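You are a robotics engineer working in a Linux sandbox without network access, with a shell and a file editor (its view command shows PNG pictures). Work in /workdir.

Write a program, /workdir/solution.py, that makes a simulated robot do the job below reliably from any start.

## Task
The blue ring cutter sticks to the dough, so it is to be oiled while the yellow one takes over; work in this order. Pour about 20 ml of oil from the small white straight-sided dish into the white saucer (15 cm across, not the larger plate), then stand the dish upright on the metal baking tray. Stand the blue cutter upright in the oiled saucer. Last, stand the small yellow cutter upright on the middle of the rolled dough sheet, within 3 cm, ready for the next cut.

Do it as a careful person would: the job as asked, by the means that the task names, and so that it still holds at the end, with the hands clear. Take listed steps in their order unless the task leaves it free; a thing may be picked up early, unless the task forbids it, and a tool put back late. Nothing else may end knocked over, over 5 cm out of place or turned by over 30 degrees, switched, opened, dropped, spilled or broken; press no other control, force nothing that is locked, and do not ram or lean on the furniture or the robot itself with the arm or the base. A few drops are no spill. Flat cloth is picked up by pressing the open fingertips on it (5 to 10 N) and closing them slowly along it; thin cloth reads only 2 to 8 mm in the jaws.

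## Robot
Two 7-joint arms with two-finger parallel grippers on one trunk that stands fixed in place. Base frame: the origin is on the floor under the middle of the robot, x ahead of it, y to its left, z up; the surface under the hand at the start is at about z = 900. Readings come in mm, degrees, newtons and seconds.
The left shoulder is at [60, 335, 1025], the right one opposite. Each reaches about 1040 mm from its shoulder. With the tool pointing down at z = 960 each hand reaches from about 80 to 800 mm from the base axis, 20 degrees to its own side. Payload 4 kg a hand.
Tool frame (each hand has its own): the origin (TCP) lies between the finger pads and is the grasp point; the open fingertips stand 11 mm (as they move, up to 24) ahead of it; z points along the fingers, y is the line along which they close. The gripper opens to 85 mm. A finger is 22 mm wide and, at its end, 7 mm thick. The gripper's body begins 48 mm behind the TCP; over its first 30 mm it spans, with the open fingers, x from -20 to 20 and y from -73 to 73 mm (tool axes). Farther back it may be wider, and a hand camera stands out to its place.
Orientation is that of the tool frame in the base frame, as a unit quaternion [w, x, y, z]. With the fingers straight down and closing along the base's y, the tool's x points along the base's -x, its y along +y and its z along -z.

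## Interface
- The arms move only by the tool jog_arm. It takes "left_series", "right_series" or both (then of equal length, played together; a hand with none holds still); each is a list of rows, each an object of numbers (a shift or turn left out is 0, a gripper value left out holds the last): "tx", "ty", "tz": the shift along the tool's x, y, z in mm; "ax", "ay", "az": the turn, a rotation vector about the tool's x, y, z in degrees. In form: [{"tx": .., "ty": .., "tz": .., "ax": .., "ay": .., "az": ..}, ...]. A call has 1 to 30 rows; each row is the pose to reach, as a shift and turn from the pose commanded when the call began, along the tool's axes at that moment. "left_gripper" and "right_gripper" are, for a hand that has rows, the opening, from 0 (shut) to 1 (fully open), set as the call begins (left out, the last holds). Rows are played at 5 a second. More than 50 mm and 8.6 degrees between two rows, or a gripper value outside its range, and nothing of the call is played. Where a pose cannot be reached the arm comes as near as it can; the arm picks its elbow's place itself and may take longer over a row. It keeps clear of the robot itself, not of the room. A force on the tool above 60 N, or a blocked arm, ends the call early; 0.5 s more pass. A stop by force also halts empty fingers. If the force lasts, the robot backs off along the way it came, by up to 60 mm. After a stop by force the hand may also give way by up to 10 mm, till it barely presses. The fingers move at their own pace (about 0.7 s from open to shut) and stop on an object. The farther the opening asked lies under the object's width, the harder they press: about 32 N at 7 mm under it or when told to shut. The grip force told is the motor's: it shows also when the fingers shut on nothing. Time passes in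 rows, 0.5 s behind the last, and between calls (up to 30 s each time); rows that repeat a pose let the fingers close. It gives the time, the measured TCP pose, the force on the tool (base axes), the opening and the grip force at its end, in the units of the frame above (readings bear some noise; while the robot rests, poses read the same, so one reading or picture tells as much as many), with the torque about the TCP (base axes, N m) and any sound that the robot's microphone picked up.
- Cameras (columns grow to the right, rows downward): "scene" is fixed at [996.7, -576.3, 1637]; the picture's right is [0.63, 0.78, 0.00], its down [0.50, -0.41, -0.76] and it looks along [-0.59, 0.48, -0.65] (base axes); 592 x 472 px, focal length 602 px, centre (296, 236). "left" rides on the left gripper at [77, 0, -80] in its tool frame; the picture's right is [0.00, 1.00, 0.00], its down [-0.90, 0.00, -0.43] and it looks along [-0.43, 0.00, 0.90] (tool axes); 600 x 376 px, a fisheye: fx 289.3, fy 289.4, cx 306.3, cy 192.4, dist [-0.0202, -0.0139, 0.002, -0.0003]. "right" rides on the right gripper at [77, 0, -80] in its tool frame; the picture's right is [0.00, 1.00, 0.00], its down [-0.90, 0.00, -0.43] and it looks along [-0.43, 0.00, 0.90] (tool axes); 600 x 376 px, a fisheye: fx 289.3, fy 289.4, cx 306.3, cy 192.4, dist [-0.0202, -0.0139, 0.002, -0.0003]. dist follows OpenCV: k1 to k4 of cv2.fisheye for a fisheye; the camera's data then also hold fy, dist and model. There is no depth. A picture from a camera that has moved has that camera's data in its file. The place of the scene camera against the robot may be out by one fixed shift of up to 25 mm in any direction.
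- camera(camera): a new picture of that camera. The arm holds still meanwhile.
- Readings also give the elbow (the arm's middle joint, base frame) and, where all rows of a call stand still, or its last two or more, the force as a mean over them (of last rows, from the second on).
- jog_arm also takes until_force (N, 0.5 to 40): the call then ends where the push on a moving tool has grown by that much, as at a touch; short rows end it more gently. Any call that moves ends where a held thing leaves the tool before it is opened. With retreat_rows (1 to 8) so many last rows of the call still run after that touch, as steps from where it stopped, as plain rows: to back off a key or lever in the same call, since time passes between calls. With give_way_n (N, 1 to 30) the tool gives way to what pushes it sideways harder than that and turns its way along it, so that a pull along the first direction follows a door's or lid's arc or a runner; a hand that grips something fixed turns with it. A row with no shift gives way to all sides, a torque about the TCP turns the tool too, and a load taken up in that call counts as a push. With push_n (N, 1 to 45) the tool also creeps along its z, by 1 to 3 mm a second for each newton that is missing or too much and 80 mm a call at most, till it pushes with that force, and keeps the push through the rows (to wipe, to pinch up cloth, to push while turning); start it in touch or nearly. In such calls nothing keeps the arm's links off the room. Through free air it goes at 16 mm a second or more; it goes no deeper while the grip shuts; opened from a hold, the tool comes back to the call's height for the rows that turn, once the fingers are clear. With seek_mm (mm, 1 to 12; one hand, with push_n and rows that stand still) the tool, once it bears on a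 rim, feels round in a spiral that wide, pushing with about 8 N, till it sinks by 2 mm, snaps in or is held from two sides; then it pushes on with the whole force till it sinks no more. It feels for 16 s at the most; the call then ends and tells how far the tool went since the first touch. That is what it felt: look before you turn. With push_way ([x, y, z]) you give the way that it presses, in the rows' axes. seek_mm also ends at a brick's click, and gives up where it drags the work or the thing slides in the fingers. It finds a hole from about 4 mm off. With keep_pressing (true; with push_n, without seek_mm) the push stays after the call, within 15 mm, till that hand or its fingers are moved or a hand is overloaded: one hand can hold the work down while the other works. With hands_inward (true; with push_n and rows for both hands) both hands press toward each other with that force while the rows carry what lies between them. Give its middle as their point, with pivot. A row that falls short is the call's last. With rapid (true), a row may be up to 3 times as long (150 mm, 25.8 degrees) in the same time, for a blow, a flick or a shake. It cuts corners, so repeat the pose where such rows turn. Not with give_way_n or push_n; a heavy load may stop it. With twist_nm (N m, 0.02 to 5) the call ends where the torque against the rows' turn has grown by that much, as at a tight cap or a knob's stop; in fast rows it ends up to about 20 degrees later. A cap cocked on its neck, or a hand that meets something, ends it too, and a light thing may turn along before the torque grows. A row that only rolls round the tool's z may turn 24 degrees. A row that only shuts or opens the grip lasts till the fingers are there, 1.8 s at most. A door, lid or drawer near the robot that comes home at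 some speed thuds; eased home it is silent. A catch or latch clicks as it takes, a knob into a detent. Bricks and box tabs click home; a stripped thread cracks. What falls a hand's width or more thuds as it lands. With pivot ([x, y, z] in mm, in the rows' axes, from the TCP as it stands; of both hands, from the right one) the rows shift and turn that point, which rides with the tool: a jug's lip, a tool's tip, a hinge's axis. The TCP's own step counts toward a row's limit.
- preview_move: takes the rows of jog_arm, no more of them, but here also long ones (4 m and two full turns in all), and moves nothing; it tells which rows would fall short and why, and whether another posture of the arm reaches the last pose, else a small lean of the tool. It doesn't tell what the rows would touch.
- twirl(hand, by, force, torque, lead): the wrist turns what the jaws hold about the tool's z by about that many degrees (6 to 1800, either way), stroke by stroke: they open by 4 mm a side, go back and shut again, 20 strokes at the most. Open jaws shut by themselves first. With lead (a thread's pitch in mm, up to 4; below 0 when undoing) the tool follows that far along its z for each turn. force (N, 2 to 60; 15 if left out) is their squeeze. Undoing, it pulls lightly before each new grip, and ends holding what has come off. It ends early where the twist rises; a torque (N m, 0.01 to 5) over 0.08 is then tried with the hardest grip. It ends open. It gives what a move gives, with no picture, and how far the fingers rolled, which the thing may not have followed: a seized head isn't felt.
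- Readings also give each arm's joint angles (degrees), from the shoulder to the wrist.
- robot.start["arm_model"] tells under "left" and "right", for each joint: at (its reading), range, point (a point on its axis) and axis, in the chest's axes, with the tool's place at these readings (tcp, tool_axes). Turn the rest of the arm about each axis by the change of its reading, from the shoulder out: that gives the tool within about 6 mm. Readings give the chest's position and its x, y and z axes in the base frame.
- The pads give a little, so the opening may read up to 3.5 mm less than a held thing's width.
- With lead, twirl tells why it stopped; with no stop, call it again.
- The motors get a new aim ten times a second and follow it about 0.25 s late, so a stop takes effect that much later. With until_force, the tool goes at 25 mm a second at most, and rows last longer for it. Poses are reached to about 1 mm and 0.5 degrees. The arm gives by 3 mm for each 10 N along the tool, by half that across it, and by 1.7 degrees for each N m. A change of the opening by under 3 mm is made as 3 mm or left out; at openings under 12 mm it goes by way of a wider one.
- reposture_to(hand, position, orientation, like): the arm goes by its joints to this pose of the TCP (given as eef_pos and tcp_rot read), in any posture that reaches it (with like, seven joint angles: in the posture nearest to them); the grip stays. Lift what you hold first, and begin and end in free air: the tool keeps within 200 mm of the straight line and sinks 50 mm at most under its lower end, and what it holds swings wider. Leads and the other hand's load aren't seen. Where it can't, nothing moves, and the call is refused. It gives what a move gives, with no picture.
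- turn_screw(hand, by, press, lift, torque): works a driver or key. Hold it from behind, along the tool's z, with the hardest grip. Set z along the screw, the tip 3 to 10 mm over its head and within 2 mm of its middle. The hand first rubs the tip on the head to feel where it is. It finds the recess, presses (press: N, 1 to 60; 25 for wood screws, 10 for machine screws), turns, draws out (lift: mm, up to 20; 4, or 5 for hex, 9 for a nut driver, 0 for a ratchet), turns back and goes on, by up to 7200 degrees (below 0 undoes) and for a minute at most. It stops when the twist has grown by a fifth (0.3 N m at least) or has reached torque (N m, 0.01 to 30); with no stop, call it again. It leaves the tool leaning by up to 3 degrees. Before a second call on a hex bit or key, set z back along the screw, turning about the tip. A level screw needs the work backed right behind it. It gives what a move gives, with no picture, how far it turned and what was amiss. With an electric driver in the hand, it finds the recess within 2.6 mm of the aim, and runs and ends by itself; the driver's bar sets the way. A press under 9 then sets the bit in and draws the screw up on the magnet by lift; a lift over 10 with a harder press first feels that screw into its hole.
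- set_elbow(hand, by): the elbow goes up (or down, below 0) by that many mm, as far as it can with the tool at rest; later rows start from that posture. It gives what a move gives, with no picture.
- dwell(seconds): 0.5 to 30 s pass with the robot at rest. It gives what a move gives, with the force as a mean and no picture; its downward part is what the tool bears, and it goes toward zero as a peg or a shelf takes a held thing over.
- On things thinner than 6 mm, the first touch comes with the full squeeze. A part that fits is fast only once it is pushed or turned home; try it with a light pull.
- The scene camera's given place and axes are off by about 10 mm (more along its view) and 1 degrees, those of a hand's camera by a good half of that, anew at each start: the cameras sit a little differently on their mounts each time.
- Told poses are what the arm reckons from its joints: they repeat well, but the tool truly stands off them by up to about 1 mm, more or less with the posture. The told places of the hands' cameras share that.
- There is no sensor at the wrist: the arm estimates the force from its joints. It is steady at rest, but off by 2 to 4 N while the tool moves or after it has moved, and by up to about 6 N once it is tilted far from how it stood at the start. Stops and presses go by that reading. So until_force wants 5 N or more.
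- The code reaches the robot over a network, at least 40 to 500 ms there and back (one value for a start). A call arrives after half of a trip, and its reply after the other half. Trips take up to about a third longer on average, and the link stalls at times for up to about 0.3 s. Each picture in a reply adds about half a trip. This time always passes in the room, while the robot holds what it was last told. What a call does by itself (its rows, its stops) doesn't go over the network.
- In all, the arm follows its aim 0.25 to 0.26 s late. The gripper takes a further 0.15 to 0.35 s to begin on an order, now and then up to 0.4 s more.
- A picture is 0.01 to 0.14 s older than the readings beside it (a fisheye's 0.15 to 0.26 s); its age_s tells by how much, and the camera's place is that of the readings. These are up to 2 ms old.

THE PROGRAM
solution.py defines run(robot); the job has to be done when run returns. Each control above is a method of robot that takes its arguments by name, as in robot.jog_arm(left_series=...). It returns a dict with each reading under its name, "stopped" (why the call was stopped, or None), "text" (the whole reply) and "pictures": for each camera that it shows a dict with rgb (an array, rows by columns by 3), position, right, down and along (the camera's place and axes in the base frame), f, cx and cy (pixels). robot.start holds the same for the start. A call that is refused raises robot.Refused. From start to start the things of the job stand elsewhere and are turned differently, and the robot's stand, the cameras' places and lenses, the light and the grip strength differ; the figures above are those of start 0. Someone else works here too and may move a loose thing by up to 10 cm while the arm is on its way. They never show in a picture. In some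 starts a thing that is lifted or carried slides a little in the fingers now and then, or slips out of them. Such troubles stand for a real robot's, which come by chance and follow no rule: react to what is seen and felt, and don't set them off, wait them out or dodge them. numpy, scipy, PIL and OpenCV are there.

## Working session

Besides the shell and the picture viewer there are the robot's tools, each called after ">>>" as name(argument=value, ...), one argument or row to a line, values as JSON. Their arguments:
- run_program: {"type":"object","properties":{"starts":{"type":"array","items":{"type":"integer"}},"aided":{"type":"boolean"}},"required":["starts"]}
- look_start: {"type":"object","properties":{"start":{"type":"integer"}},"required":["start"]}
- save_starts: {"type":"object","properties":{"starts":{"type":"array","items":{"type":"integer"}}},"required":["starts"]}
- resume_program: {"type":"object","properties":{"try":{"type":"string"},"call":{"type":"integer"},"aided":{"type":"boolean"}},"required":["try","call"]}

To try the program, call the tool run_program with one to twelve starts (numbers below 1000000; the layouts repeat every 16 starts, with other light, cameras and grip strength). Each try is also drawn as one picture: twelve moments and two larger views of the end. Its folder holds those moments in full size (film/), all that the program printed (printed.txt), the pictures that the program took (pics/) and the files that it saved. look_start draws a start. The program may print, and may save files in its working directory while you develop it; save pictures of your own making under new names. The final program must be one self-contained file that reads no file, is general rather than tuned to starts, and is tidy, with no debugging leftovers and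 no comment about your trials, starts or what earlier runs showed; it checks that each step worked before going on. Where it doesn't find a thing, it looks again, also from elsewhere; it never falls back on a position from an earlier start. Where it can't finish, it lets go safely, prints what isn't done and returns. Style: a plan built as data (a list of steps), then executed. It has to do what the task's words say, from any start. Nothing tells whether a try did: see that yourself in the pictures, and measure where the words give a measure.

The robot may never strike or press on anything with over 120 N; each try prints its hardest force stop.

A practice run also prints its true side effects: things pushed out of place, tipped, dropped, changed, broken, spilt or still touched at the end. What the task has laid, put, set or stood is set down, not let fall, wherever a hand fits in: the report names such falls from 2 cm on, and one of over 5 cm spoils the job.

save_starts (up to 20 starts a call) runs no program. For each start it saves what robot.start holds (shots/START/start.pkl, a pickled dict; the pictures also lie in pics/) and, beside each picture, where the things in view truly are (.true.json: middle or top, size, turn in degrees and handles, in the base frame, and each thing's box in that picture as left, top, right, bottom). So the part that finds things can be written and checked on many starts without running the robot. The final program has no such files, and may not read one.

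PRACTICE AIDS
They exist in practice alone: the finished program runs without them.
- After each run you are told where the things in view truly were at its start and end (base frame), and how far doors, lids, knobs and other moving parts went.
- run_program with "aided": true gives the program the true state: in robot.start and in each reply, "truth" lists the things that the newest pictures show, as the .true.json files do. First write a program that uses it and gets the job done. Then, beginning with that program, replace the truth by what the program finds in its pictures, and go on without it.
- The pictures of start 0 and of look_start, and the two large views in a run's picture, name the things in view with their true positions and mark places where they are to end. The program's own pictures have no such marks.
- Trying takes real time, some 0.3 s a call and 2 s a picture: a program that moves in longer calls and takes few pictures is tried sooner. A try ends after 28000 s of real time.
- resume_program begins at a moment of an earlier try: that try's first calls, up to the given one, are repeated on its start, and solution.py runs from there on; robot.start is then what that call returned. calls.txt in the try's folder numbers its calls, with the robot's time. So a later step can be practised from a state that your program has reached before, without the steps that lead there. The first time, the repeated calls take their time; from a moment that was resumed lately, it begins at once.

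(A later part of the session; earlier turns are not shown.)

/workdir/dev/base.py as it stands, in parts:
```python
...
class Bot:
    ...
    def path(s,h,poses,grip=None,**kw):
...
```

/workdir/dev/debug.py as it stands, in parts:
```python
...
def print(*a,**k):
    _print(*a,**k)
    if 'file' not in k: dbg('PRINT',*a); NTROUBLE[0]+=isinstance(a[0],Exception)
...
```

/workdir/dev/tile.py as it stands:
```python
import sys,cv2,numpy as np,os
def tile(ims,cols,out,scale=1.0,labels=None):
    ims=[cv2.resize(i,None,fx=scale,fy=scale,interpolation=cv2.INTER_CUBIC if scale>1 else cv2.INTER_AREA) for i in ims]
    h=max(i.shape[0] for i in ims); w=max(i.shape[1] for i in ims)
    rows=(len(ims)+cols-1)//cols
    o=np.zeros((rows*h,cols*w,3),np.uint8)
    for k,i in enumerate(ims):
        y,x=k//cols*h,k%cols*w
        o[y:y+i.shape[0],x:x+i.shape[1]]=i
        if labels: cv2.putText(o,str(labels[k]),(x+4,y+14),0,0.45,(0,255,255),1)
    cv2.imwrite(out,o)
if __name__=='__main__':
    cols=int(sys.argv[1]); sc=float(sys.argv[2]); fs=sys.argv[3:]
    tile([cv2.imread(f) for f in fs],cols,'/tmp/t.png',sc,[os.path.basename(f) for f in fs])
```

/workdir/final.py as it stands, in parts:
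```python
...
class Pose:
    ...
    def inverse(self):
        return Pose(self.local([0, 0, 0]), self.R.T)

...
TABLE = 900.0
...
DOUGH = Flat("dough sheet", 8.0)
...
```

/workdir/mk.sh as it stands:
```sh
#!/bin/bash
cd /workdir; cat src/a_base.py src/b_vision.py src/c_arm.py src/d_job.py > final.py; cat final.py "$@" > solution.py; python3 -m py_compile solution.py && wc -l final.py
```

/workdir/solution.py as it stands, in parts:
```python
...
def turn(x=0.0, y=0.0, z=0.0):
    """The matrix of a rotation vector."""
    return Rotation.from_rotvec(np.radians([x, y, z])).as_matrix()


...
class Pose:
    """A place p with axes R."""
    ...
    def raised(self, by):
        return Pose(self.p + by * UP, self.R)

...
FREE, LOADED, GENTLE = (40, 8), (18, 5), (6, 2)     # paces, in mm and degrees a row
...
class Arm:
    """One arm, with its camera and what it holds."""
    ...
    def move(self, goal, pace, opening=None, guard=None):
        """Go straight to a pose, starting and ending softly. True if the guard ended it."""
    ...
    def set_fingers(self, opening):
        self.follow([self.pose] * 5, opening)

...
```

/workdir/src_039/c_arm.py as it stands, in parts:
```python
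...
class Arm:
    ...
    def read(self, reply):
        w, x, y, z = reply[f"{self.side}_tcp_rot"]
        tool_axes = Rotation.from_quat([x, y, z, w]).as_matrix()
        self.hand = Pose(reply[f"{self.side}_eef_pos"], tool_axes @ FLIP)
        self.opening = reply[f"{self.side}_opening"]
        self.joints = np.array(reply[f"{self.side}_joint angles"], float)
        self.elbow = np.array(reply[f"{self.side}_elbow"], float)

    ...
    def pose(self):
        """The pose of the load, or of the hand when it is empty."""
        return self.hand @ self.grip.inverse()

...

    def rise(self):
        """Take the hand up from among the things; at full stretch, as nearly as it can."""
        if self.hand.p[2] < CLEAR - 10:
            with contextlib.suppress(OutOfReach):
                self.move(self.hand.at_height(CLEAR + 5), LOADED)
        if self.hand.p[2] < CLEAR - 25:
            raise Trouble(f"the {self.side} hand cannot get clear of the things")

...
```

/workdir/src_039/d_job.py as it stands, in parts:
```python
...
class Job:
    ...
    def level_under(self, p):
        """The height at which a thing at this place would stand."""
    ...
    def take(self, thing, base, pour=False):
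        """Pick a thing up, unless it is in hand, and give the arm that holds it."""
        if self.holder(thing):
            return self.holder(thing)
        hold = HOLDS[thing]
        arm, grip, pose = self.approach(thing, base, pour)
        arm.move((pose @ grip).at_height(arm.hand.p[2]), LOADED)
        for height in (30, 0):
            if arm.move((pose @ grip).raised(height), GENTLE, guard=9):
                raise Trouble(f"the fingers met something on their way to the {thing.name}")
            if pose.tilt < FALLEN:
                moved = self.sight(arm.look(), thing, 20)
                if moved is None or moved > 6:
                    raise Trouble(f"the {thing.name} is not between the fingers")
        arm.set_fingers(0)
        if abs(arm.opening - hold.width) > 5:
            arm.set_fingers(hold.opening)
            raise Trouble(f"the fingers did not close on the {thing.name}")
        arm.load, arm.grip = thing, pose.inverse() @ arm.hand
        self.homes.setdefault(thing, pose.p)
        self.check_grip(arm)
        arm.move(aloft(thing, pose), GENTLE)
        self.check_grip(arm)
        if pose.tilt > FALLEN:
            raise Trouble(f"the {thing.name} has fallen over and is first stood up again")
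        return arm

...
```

>>> resume_program(
  try="039_start4004",
  call=87,
  aided=true,
)

```text
start 4004: the program ran to its end; ended at 208 s after 7 calls; force stops 0; side effects: cutter is still touched; picture: runs/041_start4004/film.png
truly, at the start (base frame, mm): oil dish middle [473.0, 51.0, 923.0], turned -97.0 degrees; saucer middle [365.0, -129.0, 910.0], turned -13.0 degrees; baking tray middle [376.0, 351.0, 909.0], turned 97.0 degrees; round dough cutter middle [652.0, -82.0, 925.0], turned -83.0 degrees; small dough cutter middle [473.0, -395.0, 917.0], turned 26.0 degrees; dough sheet middle [739.0, -116.0, 904.0]; dough scrap middle [602.0, -195.0, 904.0]; dough round middle [624.0, -154.0, 906.0]; dough round middle [634.0, -214.0, 905.0]
truly, at the end (base frame, mm): oil dish middle [350.0, 254.0, 927.0], turned -40.0 degrees; saucer middle [365.0, -129.0, 910.0], turned -13.0 degrees; baking tray middle [376.0, 351.0, 909.0], turned 97.0 degrees; round dough cutter middle [611.0, -98.0, 1034.0], turned -83.0 degrees; small dough cutter middle [473.0, -395.0, 917.0], turned 26.0 degrees; dough sheet middle [739.0, -116.0, 904.0]; dough round middle [624.0, -154.0, 906.0]; dough scrap middle [602.0, -195.0, 904.0]; dough round middle [634.0, -214.0, 905.0]; silicone baking mat middle [800.0, -100.0, 900.0], its own corners [[549.0, 250.0, 900.0], [548.0, -450.0, 900.0], [1051.0, -450.0, 900.0], [1052.0, 250.0, 900.0]], 99% lying open; artificial mandarin plant middle [919.0, -368.0, 1019.0], turned -40.0 degrees
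start ([652.0, -82.0, 925.0], 0) [652.1 -81.  936.8] tilt 0 85.2
0 60.4 ([652.0, -81.0, 926.0], 2) [652.  -81.  936.9]
ring 2
```

```bash
cd /workdir && ls runs/04[01]_start4004/pics/*.png | tail -8; python3 - <<'E'
import sys,glob,cv2,os
sys.path.insert(0,'dev')
from tile import tile
fs=sorted(glob.glob('runs/040_start4004/pics/*right.png'))[-1:]+sorted(glob.glob('runs/041_start4004/pics/*right.png'))[-2:]
tile([cv2.imread(f) for f in fs],3,'/tmp/t.png',1,[f[5:8]+' '+f[-13:] for f in fs])
E
```

```text
runs/040_start4004/pics/111_right.png
runs/040_start4004/pics/114_right.png
runs/041_start4004/pics/112_right.png
runs/041_start4004/pics/114_right.png
runs/041_start4004/pics/120_right.png
```

View /tmp/t.png

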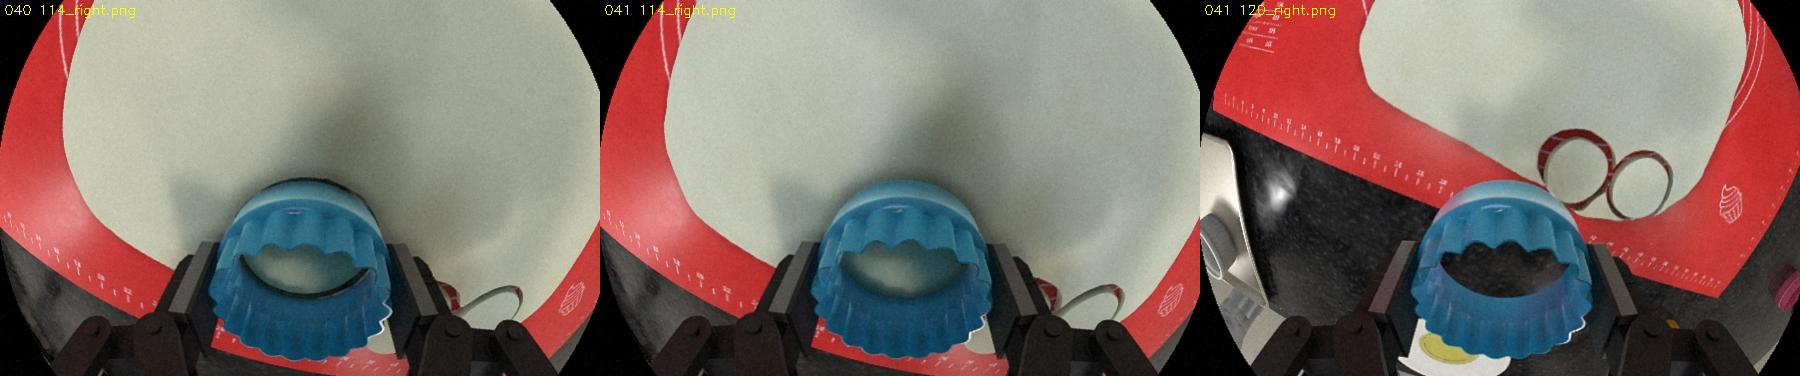

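```bash
cd /workdir && python3 - <<'E'
import cv2,numpy as np
for f in ['runs/040_start4004/pics/111_right.png','runs/040_start4004/pics/114_right.png','runs/041_start4004/pics/112_right.png','runs/041_start4004/pics/114_right.png']+[f'runs/039_start4007/pics/{k}_right.png' for k in (118,120)]+[f'runs/039_start4009/pics/{k}_right.png' for k in (105,107)]:
    i=cv2.imread(f).astype(int)[170:310,260:355]; print(f,[(i.max(2)<t).sum() for t in (40,50,60,70)])
E
cat > dev/exp_res.py <<'E'


# ---- experiment: resume just before the fingers close on the blue cutter
VARIANT=[0]
CYCLES=10
def run(robot):
    import time
    rng=np.random.default_rng(int(time.time()))
    def tr(rep):
        t=[x for x in rep.get('truth',[]) if x['name']=='round dough cutter']
        return t and (np.array(t[0]['centre']),t[0].get('tilt'))
    def dark(rep): return int((np.array(rep['pictures']['right']['rgb'])[170:310,260:355].max(2)<60).sum())
    arm=Arm(robot,'right'); home=arm.hand; d0=dark(robot.start); c0=tr(robot.start)[0]
    def ring(stage):
        rep=robot.camera(camera='right'); c,t=tr(rep); d=dark(rep)-d0
        print(f'{stage}:{arm.opening:.1f} t{t} z{c[2]-925:.0f} d{d}',end=' | '); return c,d>90
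    c=c0
    for n in range(CYCLES):
        off=0
        if n:
            off=(-1)**n*rng.uniform(0,1.2)
            arm.move(Pose(home.p+(c-c0)*[1,1,0]*0.5,home.R)@Pose([rng.uniform(-1,1),off,rng.uniform(-.5,.5)],turn(z=rng.uniform(-3,3))),GENTLE)
        print(f'\n{n} off {off:.1f}',end=' '); low=arm.hand
        for step in VARIANT:
            if isinstance(step,tuple): arm.move(arm.hand.raised(step[0]),(2,2)); continue
            arm.set_fingers(step)
            if step<63:
                c,r=ring(step)
                if r: return print('RING')
        if arm.hand.p[2]>low.p[2]+1: arm.move(low.raised(1),(1,1))
        arm.set_fingers(83); c,r=ring('open')
        if r: return print('RING')
E
cat final_039.py dev/exp_res.py > solution.py
```

```text
runs/040_start4004/pics/111_right.png [np.int64(0), np.int64(1), np.int64(147), np.int64(707)]
runs/040_start4004/pics/114_right.png [np.int64(672), np.int64(831), np.int64(1029), np.int64(1579)]
runs/041_start4004/pics/112_right.png [np.int64(0), np.int64(12), np.int64(321), np.int64(1120)]
runs/041_start4004/pics/114_right.png [np.int64(0), np.int64(101), np.int64(532), np.int64(1514)]
runs/039_start4007/pics/118_right.png [np.int64(0), np.int64(0), np.int64(0), np.int64(192)]
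runs/039_start4007/pics/120_right.png [np.int64(73), np.int64(280), np.int64(484), np.int64(668)]
runs/039_start4009/pics/105_right.png [np.int64(0), np.int64(0), np.int64(0), np.int64(11)]
runs/039_start4009/pics/107_right.png [np.int64(38), np.int64(89), np.int64(196), np.int64(378)]
```

>>> resume_program(
  try="039_start4004",
  call=87,
  aided=true,
)

```text
start 4004: the program ran to its end; ended at 199 s after 2 calls; force stops 0; side effects: cutter is still touched; picture: runs/042_start4004/film.png
truly, at the start (base frame, mm): oil dish middle [473.0, 51.0, 923.0], turned -97.0 degrees; saucer middle [365.0, -129.0, 910.0], turned -13.0 degrees; baking tray middle [376.0, 351.0, 909.0], turned 97.0 degrees; round dough cutter middle [652.0, -82.0, 925.0], turned -83.0 degrees; small dough cutter middle [473.0, -395.0, 917.0], turned 26.0 degrees; dough sheet middle [739.0, -116.0, 904.0]; dough scrap middle [602.0, -195.0, 904.0]; dough round middle [624.0, -154.0, 906.0]; dough round middle [634.0, -214.0, 905.0]
truly, at the end (base frame, mm): oil dish middle [350.0, 254.0, 927.0], turned -40.0 degrees; saucer middle [365.0, -129.0, 910.0], turned -13.0 degrees; baking tray middle [376.0, 351.0, 909.0], turned 97.0 degrees; round dough cutter middle [652.0, -81.0, 926.0], turned -83.0 degrees; small dough cutter middle [473.0, -395.0, 917.0], turned 26.0 degrees; dough sheet middle [739.0, -116.0, 904.0]; dough round middle [624.0, -154.0, 906.0]; dough round middle [634.0, -214.0, 905.0]; silicone baking mat middle [800.0, -100.0, 900.0], its own corners [[549.0, 250.0, 900.0], [548.0, -450.0, 900.0], [1051.0, -450.0, 900.0], [1052.0, 250.0, 900.0]], 99% lying open; rolling pin middle [780.0, 340.0, 928.0], turned 2.0 degrees

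0 off 0.0 0:60.4 t2 z1 d207 | RING
```

```bash
cd /workdir && python3 - <<'E'
import cv2,numpy as np,glob
for f in sorted(glob.glob('runs/042_start4004/pics/*right.png'))[-2:]:
    i=cv2.imread(f).astype(int)[170:310,260:355]; print(f,[int((i.max(2)<t).sum()) for t in (40,50,60,70)])
E
sed -i 's/max(2)<60/max(2)<40/; s/d>90/d>60/' dev/exp_res.py; cat final_039.py dev/exp_res.py > solution.py
```

```text
runs/042_start4004/pics/112_right.png [0, 12, 321, 1120]
runs/042_start4004/pics/114_right.png [0, 88, 528, 1466]
```

>>> resume_program(
  try="039_start4004",
  call=87,
  aided=true,
)

```text
start 4004: the program ran to its end; ended at 266 s after 49 calls; force stops 0; side effects: none; picture: runs/043_start4004/film.png
truly, at the start (base frame, mm): oil dish middle [473.0, 51.0, 923.0], turned -97.0 degrees; saucer middle [365.0, -129.0, 910.0], turned -13.0 degrees; baking tray middle [376.0, 351.0, 909.0], turned 97.0 degrees; round dough cutter middle [652.0, -82.0, 925.0], turned -83.0 degrees; small dough cutter middle [473.0, -395.0, 917.0], turned 26.0 degrees; dough sheet middle [739.0, -116.0, 904.0]; dough scrap middle [602.0, -195.0, 904.0]; dough round middle [624.0, -154.0, 906.0]; dough round middle [634.0, -214.0, 905.0]
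truly, at the end (base frame, mm): oil dish middle [350.0, 254.0, 927.0], turned -40.0 degrees; saucer middle [365.0, -129.0, 910.0], turned -13.0 degrees; baking tray middle [376.0, 351.0, 909.0], turned 97.0 degrees; round dough cutter middle [657.0, -84.0, 925.0], turned -80.0 degrees; dough sheet middle [739.0, -115.0, 904.0]; dough round middle [624.0, -154.0, 906.0]; dough scrap middle [602.0, -195.0, 904.0]; dough round middle [634.0, -214.0, 905.0]; silicone baking mat middle [800.0, -100.0, 900.0], its own corners [[549.0, 250.0, 900.0], [548.0, -450.0, 900.0], [1051.0, -450.0, 900.0], [1052.0, 250.0, 900.0]], 99% lying open; rolling pin middle [780.0, 340.0, 928.0], turned 2.0 degrees

0 off 0.0 0:60.4 t2 z1 d0 | open:83.2 t0 z0 d0 | 
1 off -0.7 0:60.4 t0 z0 d0 | open:83.2 t0 z0 d0 | 
2 off 0.6 0:60.4 t1 z1 d0 | open:83.2 t0 z0 d0 | 
3 off -1.0 0:60.4 t0 z0 d0 | open:83.2 t0 z0 d0 | 
4 off 1.1 0:60.4 t2 z1 d0 | open:83.2 t0 z0 d0 | 
5 off -0.2 0:60.4 t4 z2 d0 | open:83.2 t0 z0 d0 | 
6 off 0.9 0:60.0 t1 z0 d0 | open:83.2 t0 z0 d0 | 
7 off -0.3 0:60.4 t2 z1 d0 | open:83.2 t0 z0 d0 | 
8 off 0.1 0:61.6 t9 z4 d0 | open:83.2 t0 z0 d0 | 
9 off -0.1 0:61.2 t7 z3 d0 | open:82.8 t0 z0 d0 |
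```

>>> resume_program(
  try="039_start4004",
  call=87,
  aided=true,
)

```text
start 4004: the program ran to its end; ended at 199 s after 2 calls; force stops 0; side effects: cutter is still touched; picture: runs/044_start4004/film.png
truly, at the start (base frame, mm): oil dish middle [473.0, 51.0, 923.0], turned -97.0 degrees; saucer middle [365.0, -129.0, 910.0], turned -13.0 degrees; baking tray middle [376.0, 351.0, 909.0], turned 97.0 degrees; round dough cutter middle [652.0, -82.0, 925.0], turned -83.0 degrees; small dough cutter middle [473.0, -395.0, 917.0], turned 26.0 degrees; dough sheet middle [739.0, -116.0, 904.0]; dough scrap middle [602.0, -195.0, 904.0]; dough round middle [624.0, -154.0, 906.0]; dough round middle [634.0, -214.0, 905.0]
truly, at the end (base frame, mm): oil dish middle [350.0, 254.0, 927.0], turned -40.0 degrees; saucer middle [365.0, -129.0, 910.0], turned -13.0 degrees; baking tray middle [376.0, 351.0, 909.0], turned 97.0 degrees; round dough cutter middle [652.0, -81.0, 927.0], turned -83.0 degrees; small dough cutter middle [473.0, -395.0, 917.0], turned 26.0 degrees; dough sheet middle [739.0, -116.0, 904.0]; dough round middle [624.0, -154.0, 906.0]; dough round middle [634.0, -214.0, 905.0]; silicone baking mat middle [800.0, -100.0, 900.0], its own corners [[549.0, 250.0, 900.0], [548.0, -450.0, 900.0], [1051.0, -450.0, 900.0], [1052.0, 250.0, 900.0]], 99% lying open; rolling pin middle [780.0, 340.0, 928.0], turned 2.0 degrees

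0 off 0.0 0:60.8 t4 z2 d680 | RING
```

>>> resume_program(
  try="039_start4004",
  call=87,
  aided=true,
)

```text
start 4004: the program ran to its end; ended at 266 s after 49 calls; force stops 0; side effects: none; picture: runs/045_start4004/film.png
truly, at the start (base frame, mm): oil dish middle [473.0, 51.0, 923.0], turned -97.0 degrees; saucer middle [365.0, -129.0, 910.0], turned -13.0 degrees; baking tray middle [376.0, 351.0, 909.0], turned 97.0 degrees; round dough cutter middle [652.0, -82.0, 925.0], turned -83.0 degrees; small dough cutter middle [473.0, -395.0, 917.0], turned 26.0 degrees; dough sheet middle [739.0, -116.0, 904.0]; dough scrap middle [602.0, -195.0, 904.0]; dough round middle [624.0, -154.0, 906.0]; dough round middle [634.0, -214.0, 905.0]
truly, at the end (base frame, mm): oil dish middle [350.0, 254.0, 927.0], turned -40.0 degrees; saucer middle [365.0, -129.0, 910.0], turned -13.0 degrees; baking tray middle [376.0, 351.0, 909.0], turned 97.0 degrees; round dough cutter middle [655.0, -79.0, 925.0], turned -76.0 degrees; small dough cutter middle [473.0, -395.0, 917.0], turned 26.0 degrees; dough sheet middle [739.0, -115.0, 904.0]; dough round middle [624.0, -154.0, 906.0]; dough scrap middle [602.0, -195.0, 904.0]; dough round middle [634.0, -214.0, 905.0]; silicone baking mat middle [800.0, -100.0, 900.0], its own corners [[549.0, 250.0, 900.0], [548.0, -450.0, 900.0], [1051.0, -450.0, 900.0], [1052.0, 250.0, 900.0]], 99% lying open; rolling pin middle [780.0, 340.0, 928.0], turned 2.0 degrees

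0 off 0.0 0:60.4 t2 z1 d0 | open:83.2 t0 z0 d0 | 
1 off -0.7 0:60.4 t2 z1 d0 | open:83.2 t0 z0 d0 | 
2 off 0.8 0:60.4 t2 z1 d0 | open:83.2 t0 z0 d0 | 
3 off -0.5 0:60.4 t2 z0 d0 | open:83.2 t0 z0 d0 | 
4 off 0.9 0:61.2 t10 z4 d0 | open:83.2 t0 z0 d0 | 
5 off -0.8 0:61.2 t7 z4 d0 | open:83.6 t0 z0 d0 | 
6 off 0.5 0:60.0 t2 z1 d0 | open:82.8 t0 z0 d0 | 
7 off -0.7 0:60.4 t3 z1 d0 | open:83.2 t0 z0 d0 | 
8 off 0.6 0:60.0 t0 z0 d0 | open:82.8 t0 z0 d2 | 
9 off -0.0 0:60.0 t0 z0 d6 | open:82.8 t0 z0 d0 |
```

```bash
cd /workdir && sed -i 's/^VARIANT=.*/VARIANT=[64,59.5,(3,),0]/; s/^CYCLES=.*/CYCLES=1/' dev/exp_res.py; cat final_039.py dev/exp_res.py > solution.py; nproc; uptime
```

```text
2
 12:58:08 up 18:19,  0 users,  load average: 0.07, 0.04, 0.04
```

>>> resume_program(
  try="039_start4004",
  call=87,
  aided=true,
)

```text
start 4004: the program ran to its end; ended at 210 s after 9 calls; force stops 0; side effects: none; picture: runs/046_start4004/film.png
truly, at the start (base frame, mm): oil dish middle [473.0, 51.0, 923.0], turned -97.0 degrees; saucer middle [365.0, -129.0, 910.0], turned -13.0 degrees; baking tray middle [376.0, 351.0, 909.0], turned 97.0 degrees; round dough cutter middle [652.0, -82.0, 925.0], turned -83.0 degrees; small dough cutter middle [473.0, -395.0, 917.0], turned 26.0 degrees; dough sheet middle [739.0, -116.0, 904.0]; dough scrap middle [602.0, -195.0, 904.0]; dough round middle [624.0, -154.0, 906.0]; dough round middle [634.0, -214.0, 905.0]
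truly, at the end (base frame, mm): oil dish middle [350.0, 254.0, 927.0], turned -40.0 degrees; saucer middle [365.0, -129.0, 910.0], turned -13.0 degrees; baking tray middle [376.0, 351.0, 909.0], turned 97.0 degrees; round dough cutter middle [653.0, -82.0, 925.0], turned -83.0 degrees; small dough cutter middle [473.0, -395.0, 917.0], turned 26.0 degrees; dough sheet middle [739.0, -116.0, 904.0]; dough round middle [624.0, -154.0, 906.0]; dough scrap middle [602.0, -195.0, 904.0]; dough round middle [634.0, -214.0, 905.0]; silicone baking mat middle [800.0, -100.0, 900.0], its own corners [[549.0, 250.0, 900.0], [548.0, -450.0, 900.0], [1051.0, -450.0, 900.0], [1052.0, 250.0, 900.0]], 99% lying open; rolling pin middle [780.0, 340.0, 928.0], turned 2.0 degrees

0 off 0.0 59.5:60.4 t1 z0 d0 | 0:60.4 t1 z3 d0 | open:83.2 t0 z0 d0 |
```

>>> resume_program(
  try="039_start4004",
  call=87,
  aided=true,
)

```text
start 4004: the program ran to its end; ended at 210 s after 9 calls; force stops 0; side effects: none; picture: runs/047_start4004/film.png
truly, at the start (base frame, mm): oil dish middle [473.0, 51.0, 923.0], turned -97.0 degrees; saucer middle [365.0, -129.0, 910.0], turned -13.0 degrees; baking tray middle [376.0, 351.0, 909.0], turned 97.0 degrees; round dough cutter middle [652.0, -82.0, 925.0], turned -83.0 degrees; small dough cutter middle [473.0, -395.0, 917.0], turned 26.0 degrees; dough sheet middle [739.0, -116.0, 904.0]; dough scrap middle [602.0, -195.0, 904.0]; dough round middle [624.0, -154.0, 906.0]; dough round middle [634.0, -214.0, 905.0]
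truly, at the end (base frame, mm): oil dish middle [350.0, 254.0, 927.0], turned -40.0 degrees; saucer middle [365.0, -129.0, 910.0], turned -13.0 degrees; baking tray middle [376.0, 351.0, 909.0], turned 97.0 degrees; round dough cutter middle [652.0, -82.0, 925.0], turned -83.0 degrees; small dough cutter middle [473.0, -395.0, 917.0], turned 26.0 degrees; dough sheet middle [739.0, -116.0, 904.0]; dough round middle [624.0, -154.0, 906.0]; dough scrap middle [602.0, -195.0, 904.0]; dough round middle [634.0, -214.0, 905.0]; silicone baking mat middle [800.0, -100.0, 900.0], its own corners [[549.0, 250.0, 900.0], [548.0, -450.0, 900.0], [1051.0, -450.0, 900.0], [1052.0, 250.0, 900.0]], 99% lying open; rolling pin middle [780.0, 340.0, 928.0], turned 2.0 degrees

0 off 0.0 59.5:60.4 t1 z0 d0 | 0:60.4 t1 z3 d0 | open:83.2 t0 z0 d0 |
```

>>> resume_program(
  try="039_start4004",
  call=87,
  aided=true,
)

```text
start 4004: the program ran to its end; ended at 210 s after 9 calls; force stops 0; side effects: none; picture: runs/048_start4004/film.png
truly, at the start (base frame, mm): oil dish middle [473.0, 51.0, 923.0], turned -97.0 degrees; saucer middle [365.0, -129.0, 910.0], turned -13.0 degrees; baking tray middle [376.0, 351.0, 909.0], turned 97.0 degrees; round dough cutter middle [652.0, -82.0, 925.0], turned -83.0 degrees; small dough cutter middle [473.0, -395.0, 917.0], turned 26.0 degrees; dough sheet middle [739.0, -116.0, 904.0]; dough scrap middle [602.0, -195.0, 904.0]; dough round middle [624.0, -154.0, 906.0]; dough round middle [634.0, -214.0, 905.0]
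truly, at the end (base frame, mm): oil dish middle [350.0, 254.0, 927.0], turned -40.0 degrees; saucer middle [365.0, -129.0, 910.0], turned -13.0 degrees; baking tray middle [376.0, 351.0, 909.0], turned 97.0 degrees; round dough cutter middle [653.0, -82.0, 924.0], turned -83.0 degrees; small dough cutter middle [473.0, -395.0, 917.0], turned 26.0 degrees; dough sheet middle [739.0, -116.0, 904.0]; dough round middle [624.0, -154.0, 906.0]; dough scrap middle [602.0, -195.0, 904.0]; dough round middle [634.0, -214.0, 905.0]; silicone baking mat middle [800.0, -100.0, 900.0], its own corners [[549.0, 250.0, 900.0], [548.0, -450.0, 900.0], [1051.0, -450.0, 900.0], [1052.0, 250.0, 900.0]], 99% lying open; rolling pin middle [780.0, 340.0, 928.0], turned 2.0 degrees

0 off 0.0 59.5:60.4 t1 z0 d0 | 0:60.4 t1 z3 d0 | open:83.2 t3 z-1 d328 | RING
```

```bash
cd /workdir && python3 - <<'E'
import sys,glob,cv2,os
sys.path.insert(0,'dev')
from tile import tile
fs=sorted(glob.glob('runs/048_start4004/pics/*right.png'))[-3:]
ims=[cv2.imread(f)[150:376,150:460] for f in fs]; lab=[f[5:8]+' '+f[-13:] for f in fs]
tile(ims,3,'/tmp/t.png',1.7,lab)
ims=[];lab=[]
for s in range(4000,4012):
    d=f'runs/039_start{s}'
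    f=[p for p in sorted(glob.glob(d+'/pics/*.png')) if 'scene' not in p][-1]
    i=cv2.imread(f); ims.append(i[90:260,200:410]); lab.append(s)
tile(ims,6,'/tmp/u.png',1.5,lab)
E
```

```text
(no output)
```

View /tmp/t.png

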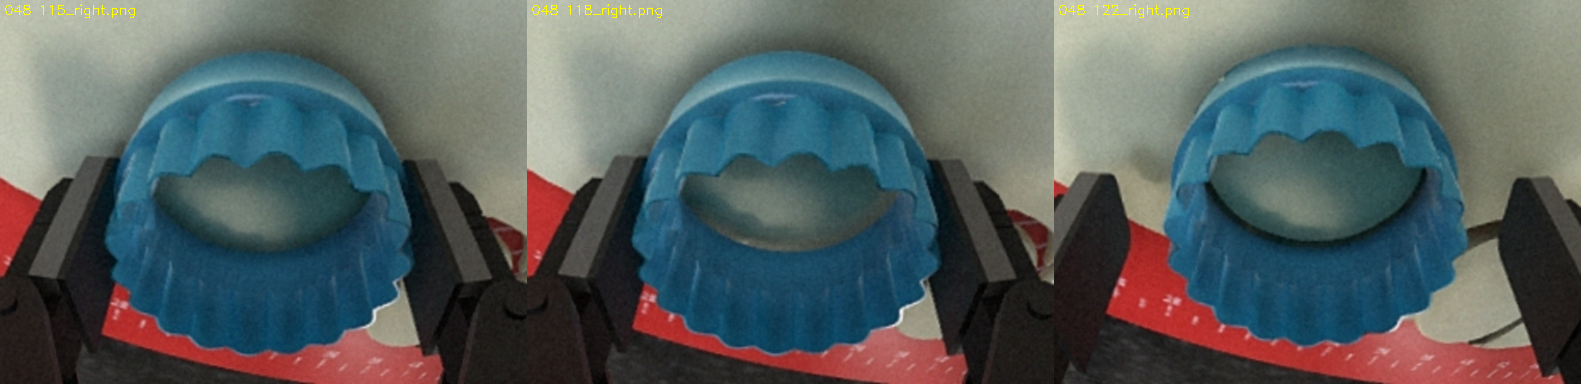

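View /tmp/u.png

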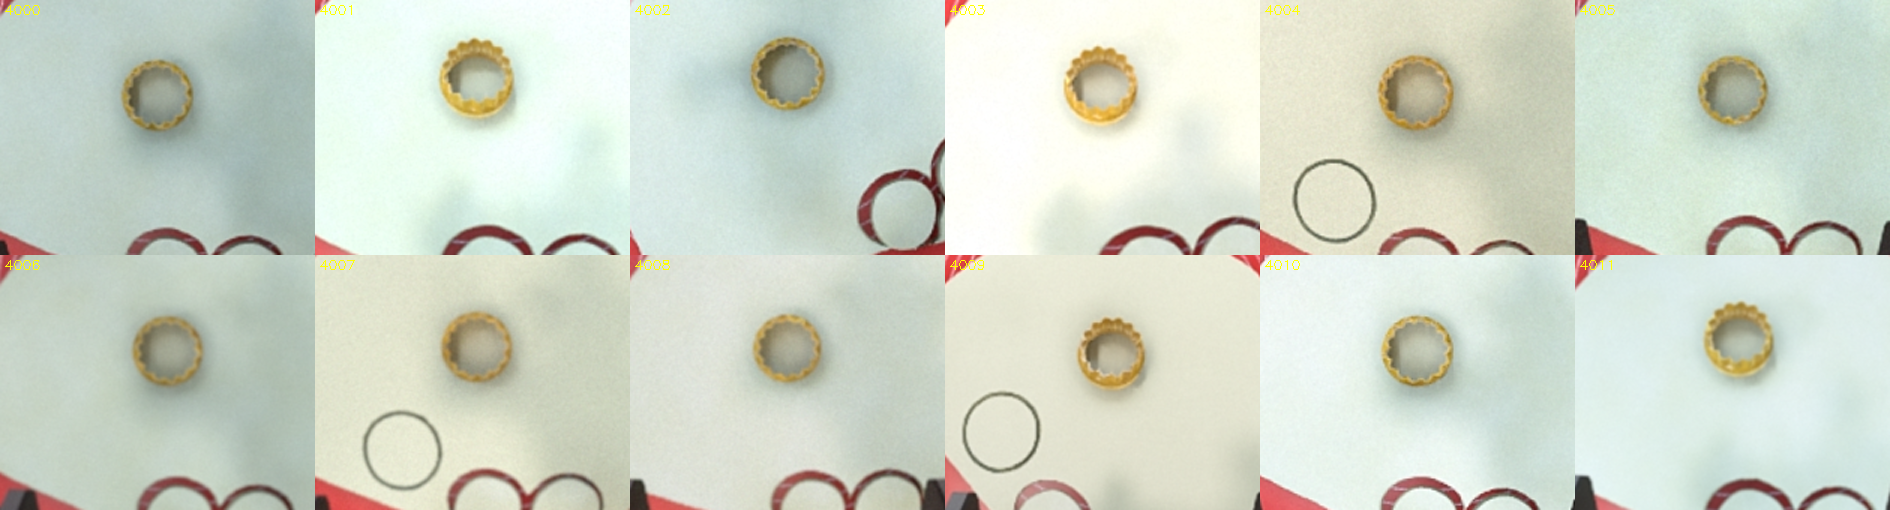

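```bash
cd /workdir && grep -h "fingers 0" runs/034_*/debug.txt | awk '{print $6}' | sort -n | uniq -c | tr '\n' ';'; echo; python3 - <<'E'
import sys; sys.path.insert(0,'dev'); from sub import sub
sub('src/c_arm.py',('''    def rise(self):
''','''    def pinch_up(self, width):
        """Lift a thing a little in a light grip, so that the full squeeze cannot press it down."""
        self.set_fingers(width + 5)
        self.set_fingers(width)
        with contextlib.suppress(Trouble):
            self.move(self.hand.raised(3), GENTLE)

    def rise(self):
'''))
sub('src/d_job.py',('''        arm.set_fingers(0)
        if abs(arm.opening - hold.width) > 5:
''','''        grip = pose.inverse() @ arm.hand
        if self.level_under(pose.p) == TABLE + DOUGH.top:
            arm.pinch_up(hold.width)
        arm.set_fingers(0)
        if abs(arm.opening - hold.width) > 5:
'''),('''        arm.load, arm.grip = thing, pose.inverse() @ arm.hand
''','''        arm.load, arm.grip = thing, grip
'''))
E
./mk.sh && cmp final.py solution.py && diff final_039.py solution.py; python3 -c "import ast;ast.parse(open('solution.py').read())"; awk 'length>100' solution.py
```

```text
      1 5.5;      1 5.9;      1 6.0;      1 6.1;      1 6.3;      1 6.4;      1 6.5;      1 6.8;      1 7.1;      1 7.2;      2 7.3;      3 45.9;      3 46.0;      2 46.1;      2 46.4;      2 46.5;      3 60.0;      2 60.3;      4 60.5;      1 60.7;      1 60.9;      1 61.2;
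1550 final.py
794a795,801
>     def pinch_up(self, width):
>         """Lift a thing a little in a light grip, so that the full squeeze cannot press it down."""
>         self.set_fingers(width + 5)
>         self.set_fingers(width)
>         with contextlib.suppress(Trouble):
>             self.move(self.hand.raised(3), GENTLE)
> 
1272a1280,1282
>         grip = pose.inverse() @ arm.hand
>         if self.level_under(pose.p) == TABLE + DOUGH.top:
>             arm.pinch_up(hold.width)
1277c1287
<         arm.load, arm.grip = thing, pose.inverse() @ arm.hand
---
>         arm.load, arm.grip = thing, grip
```

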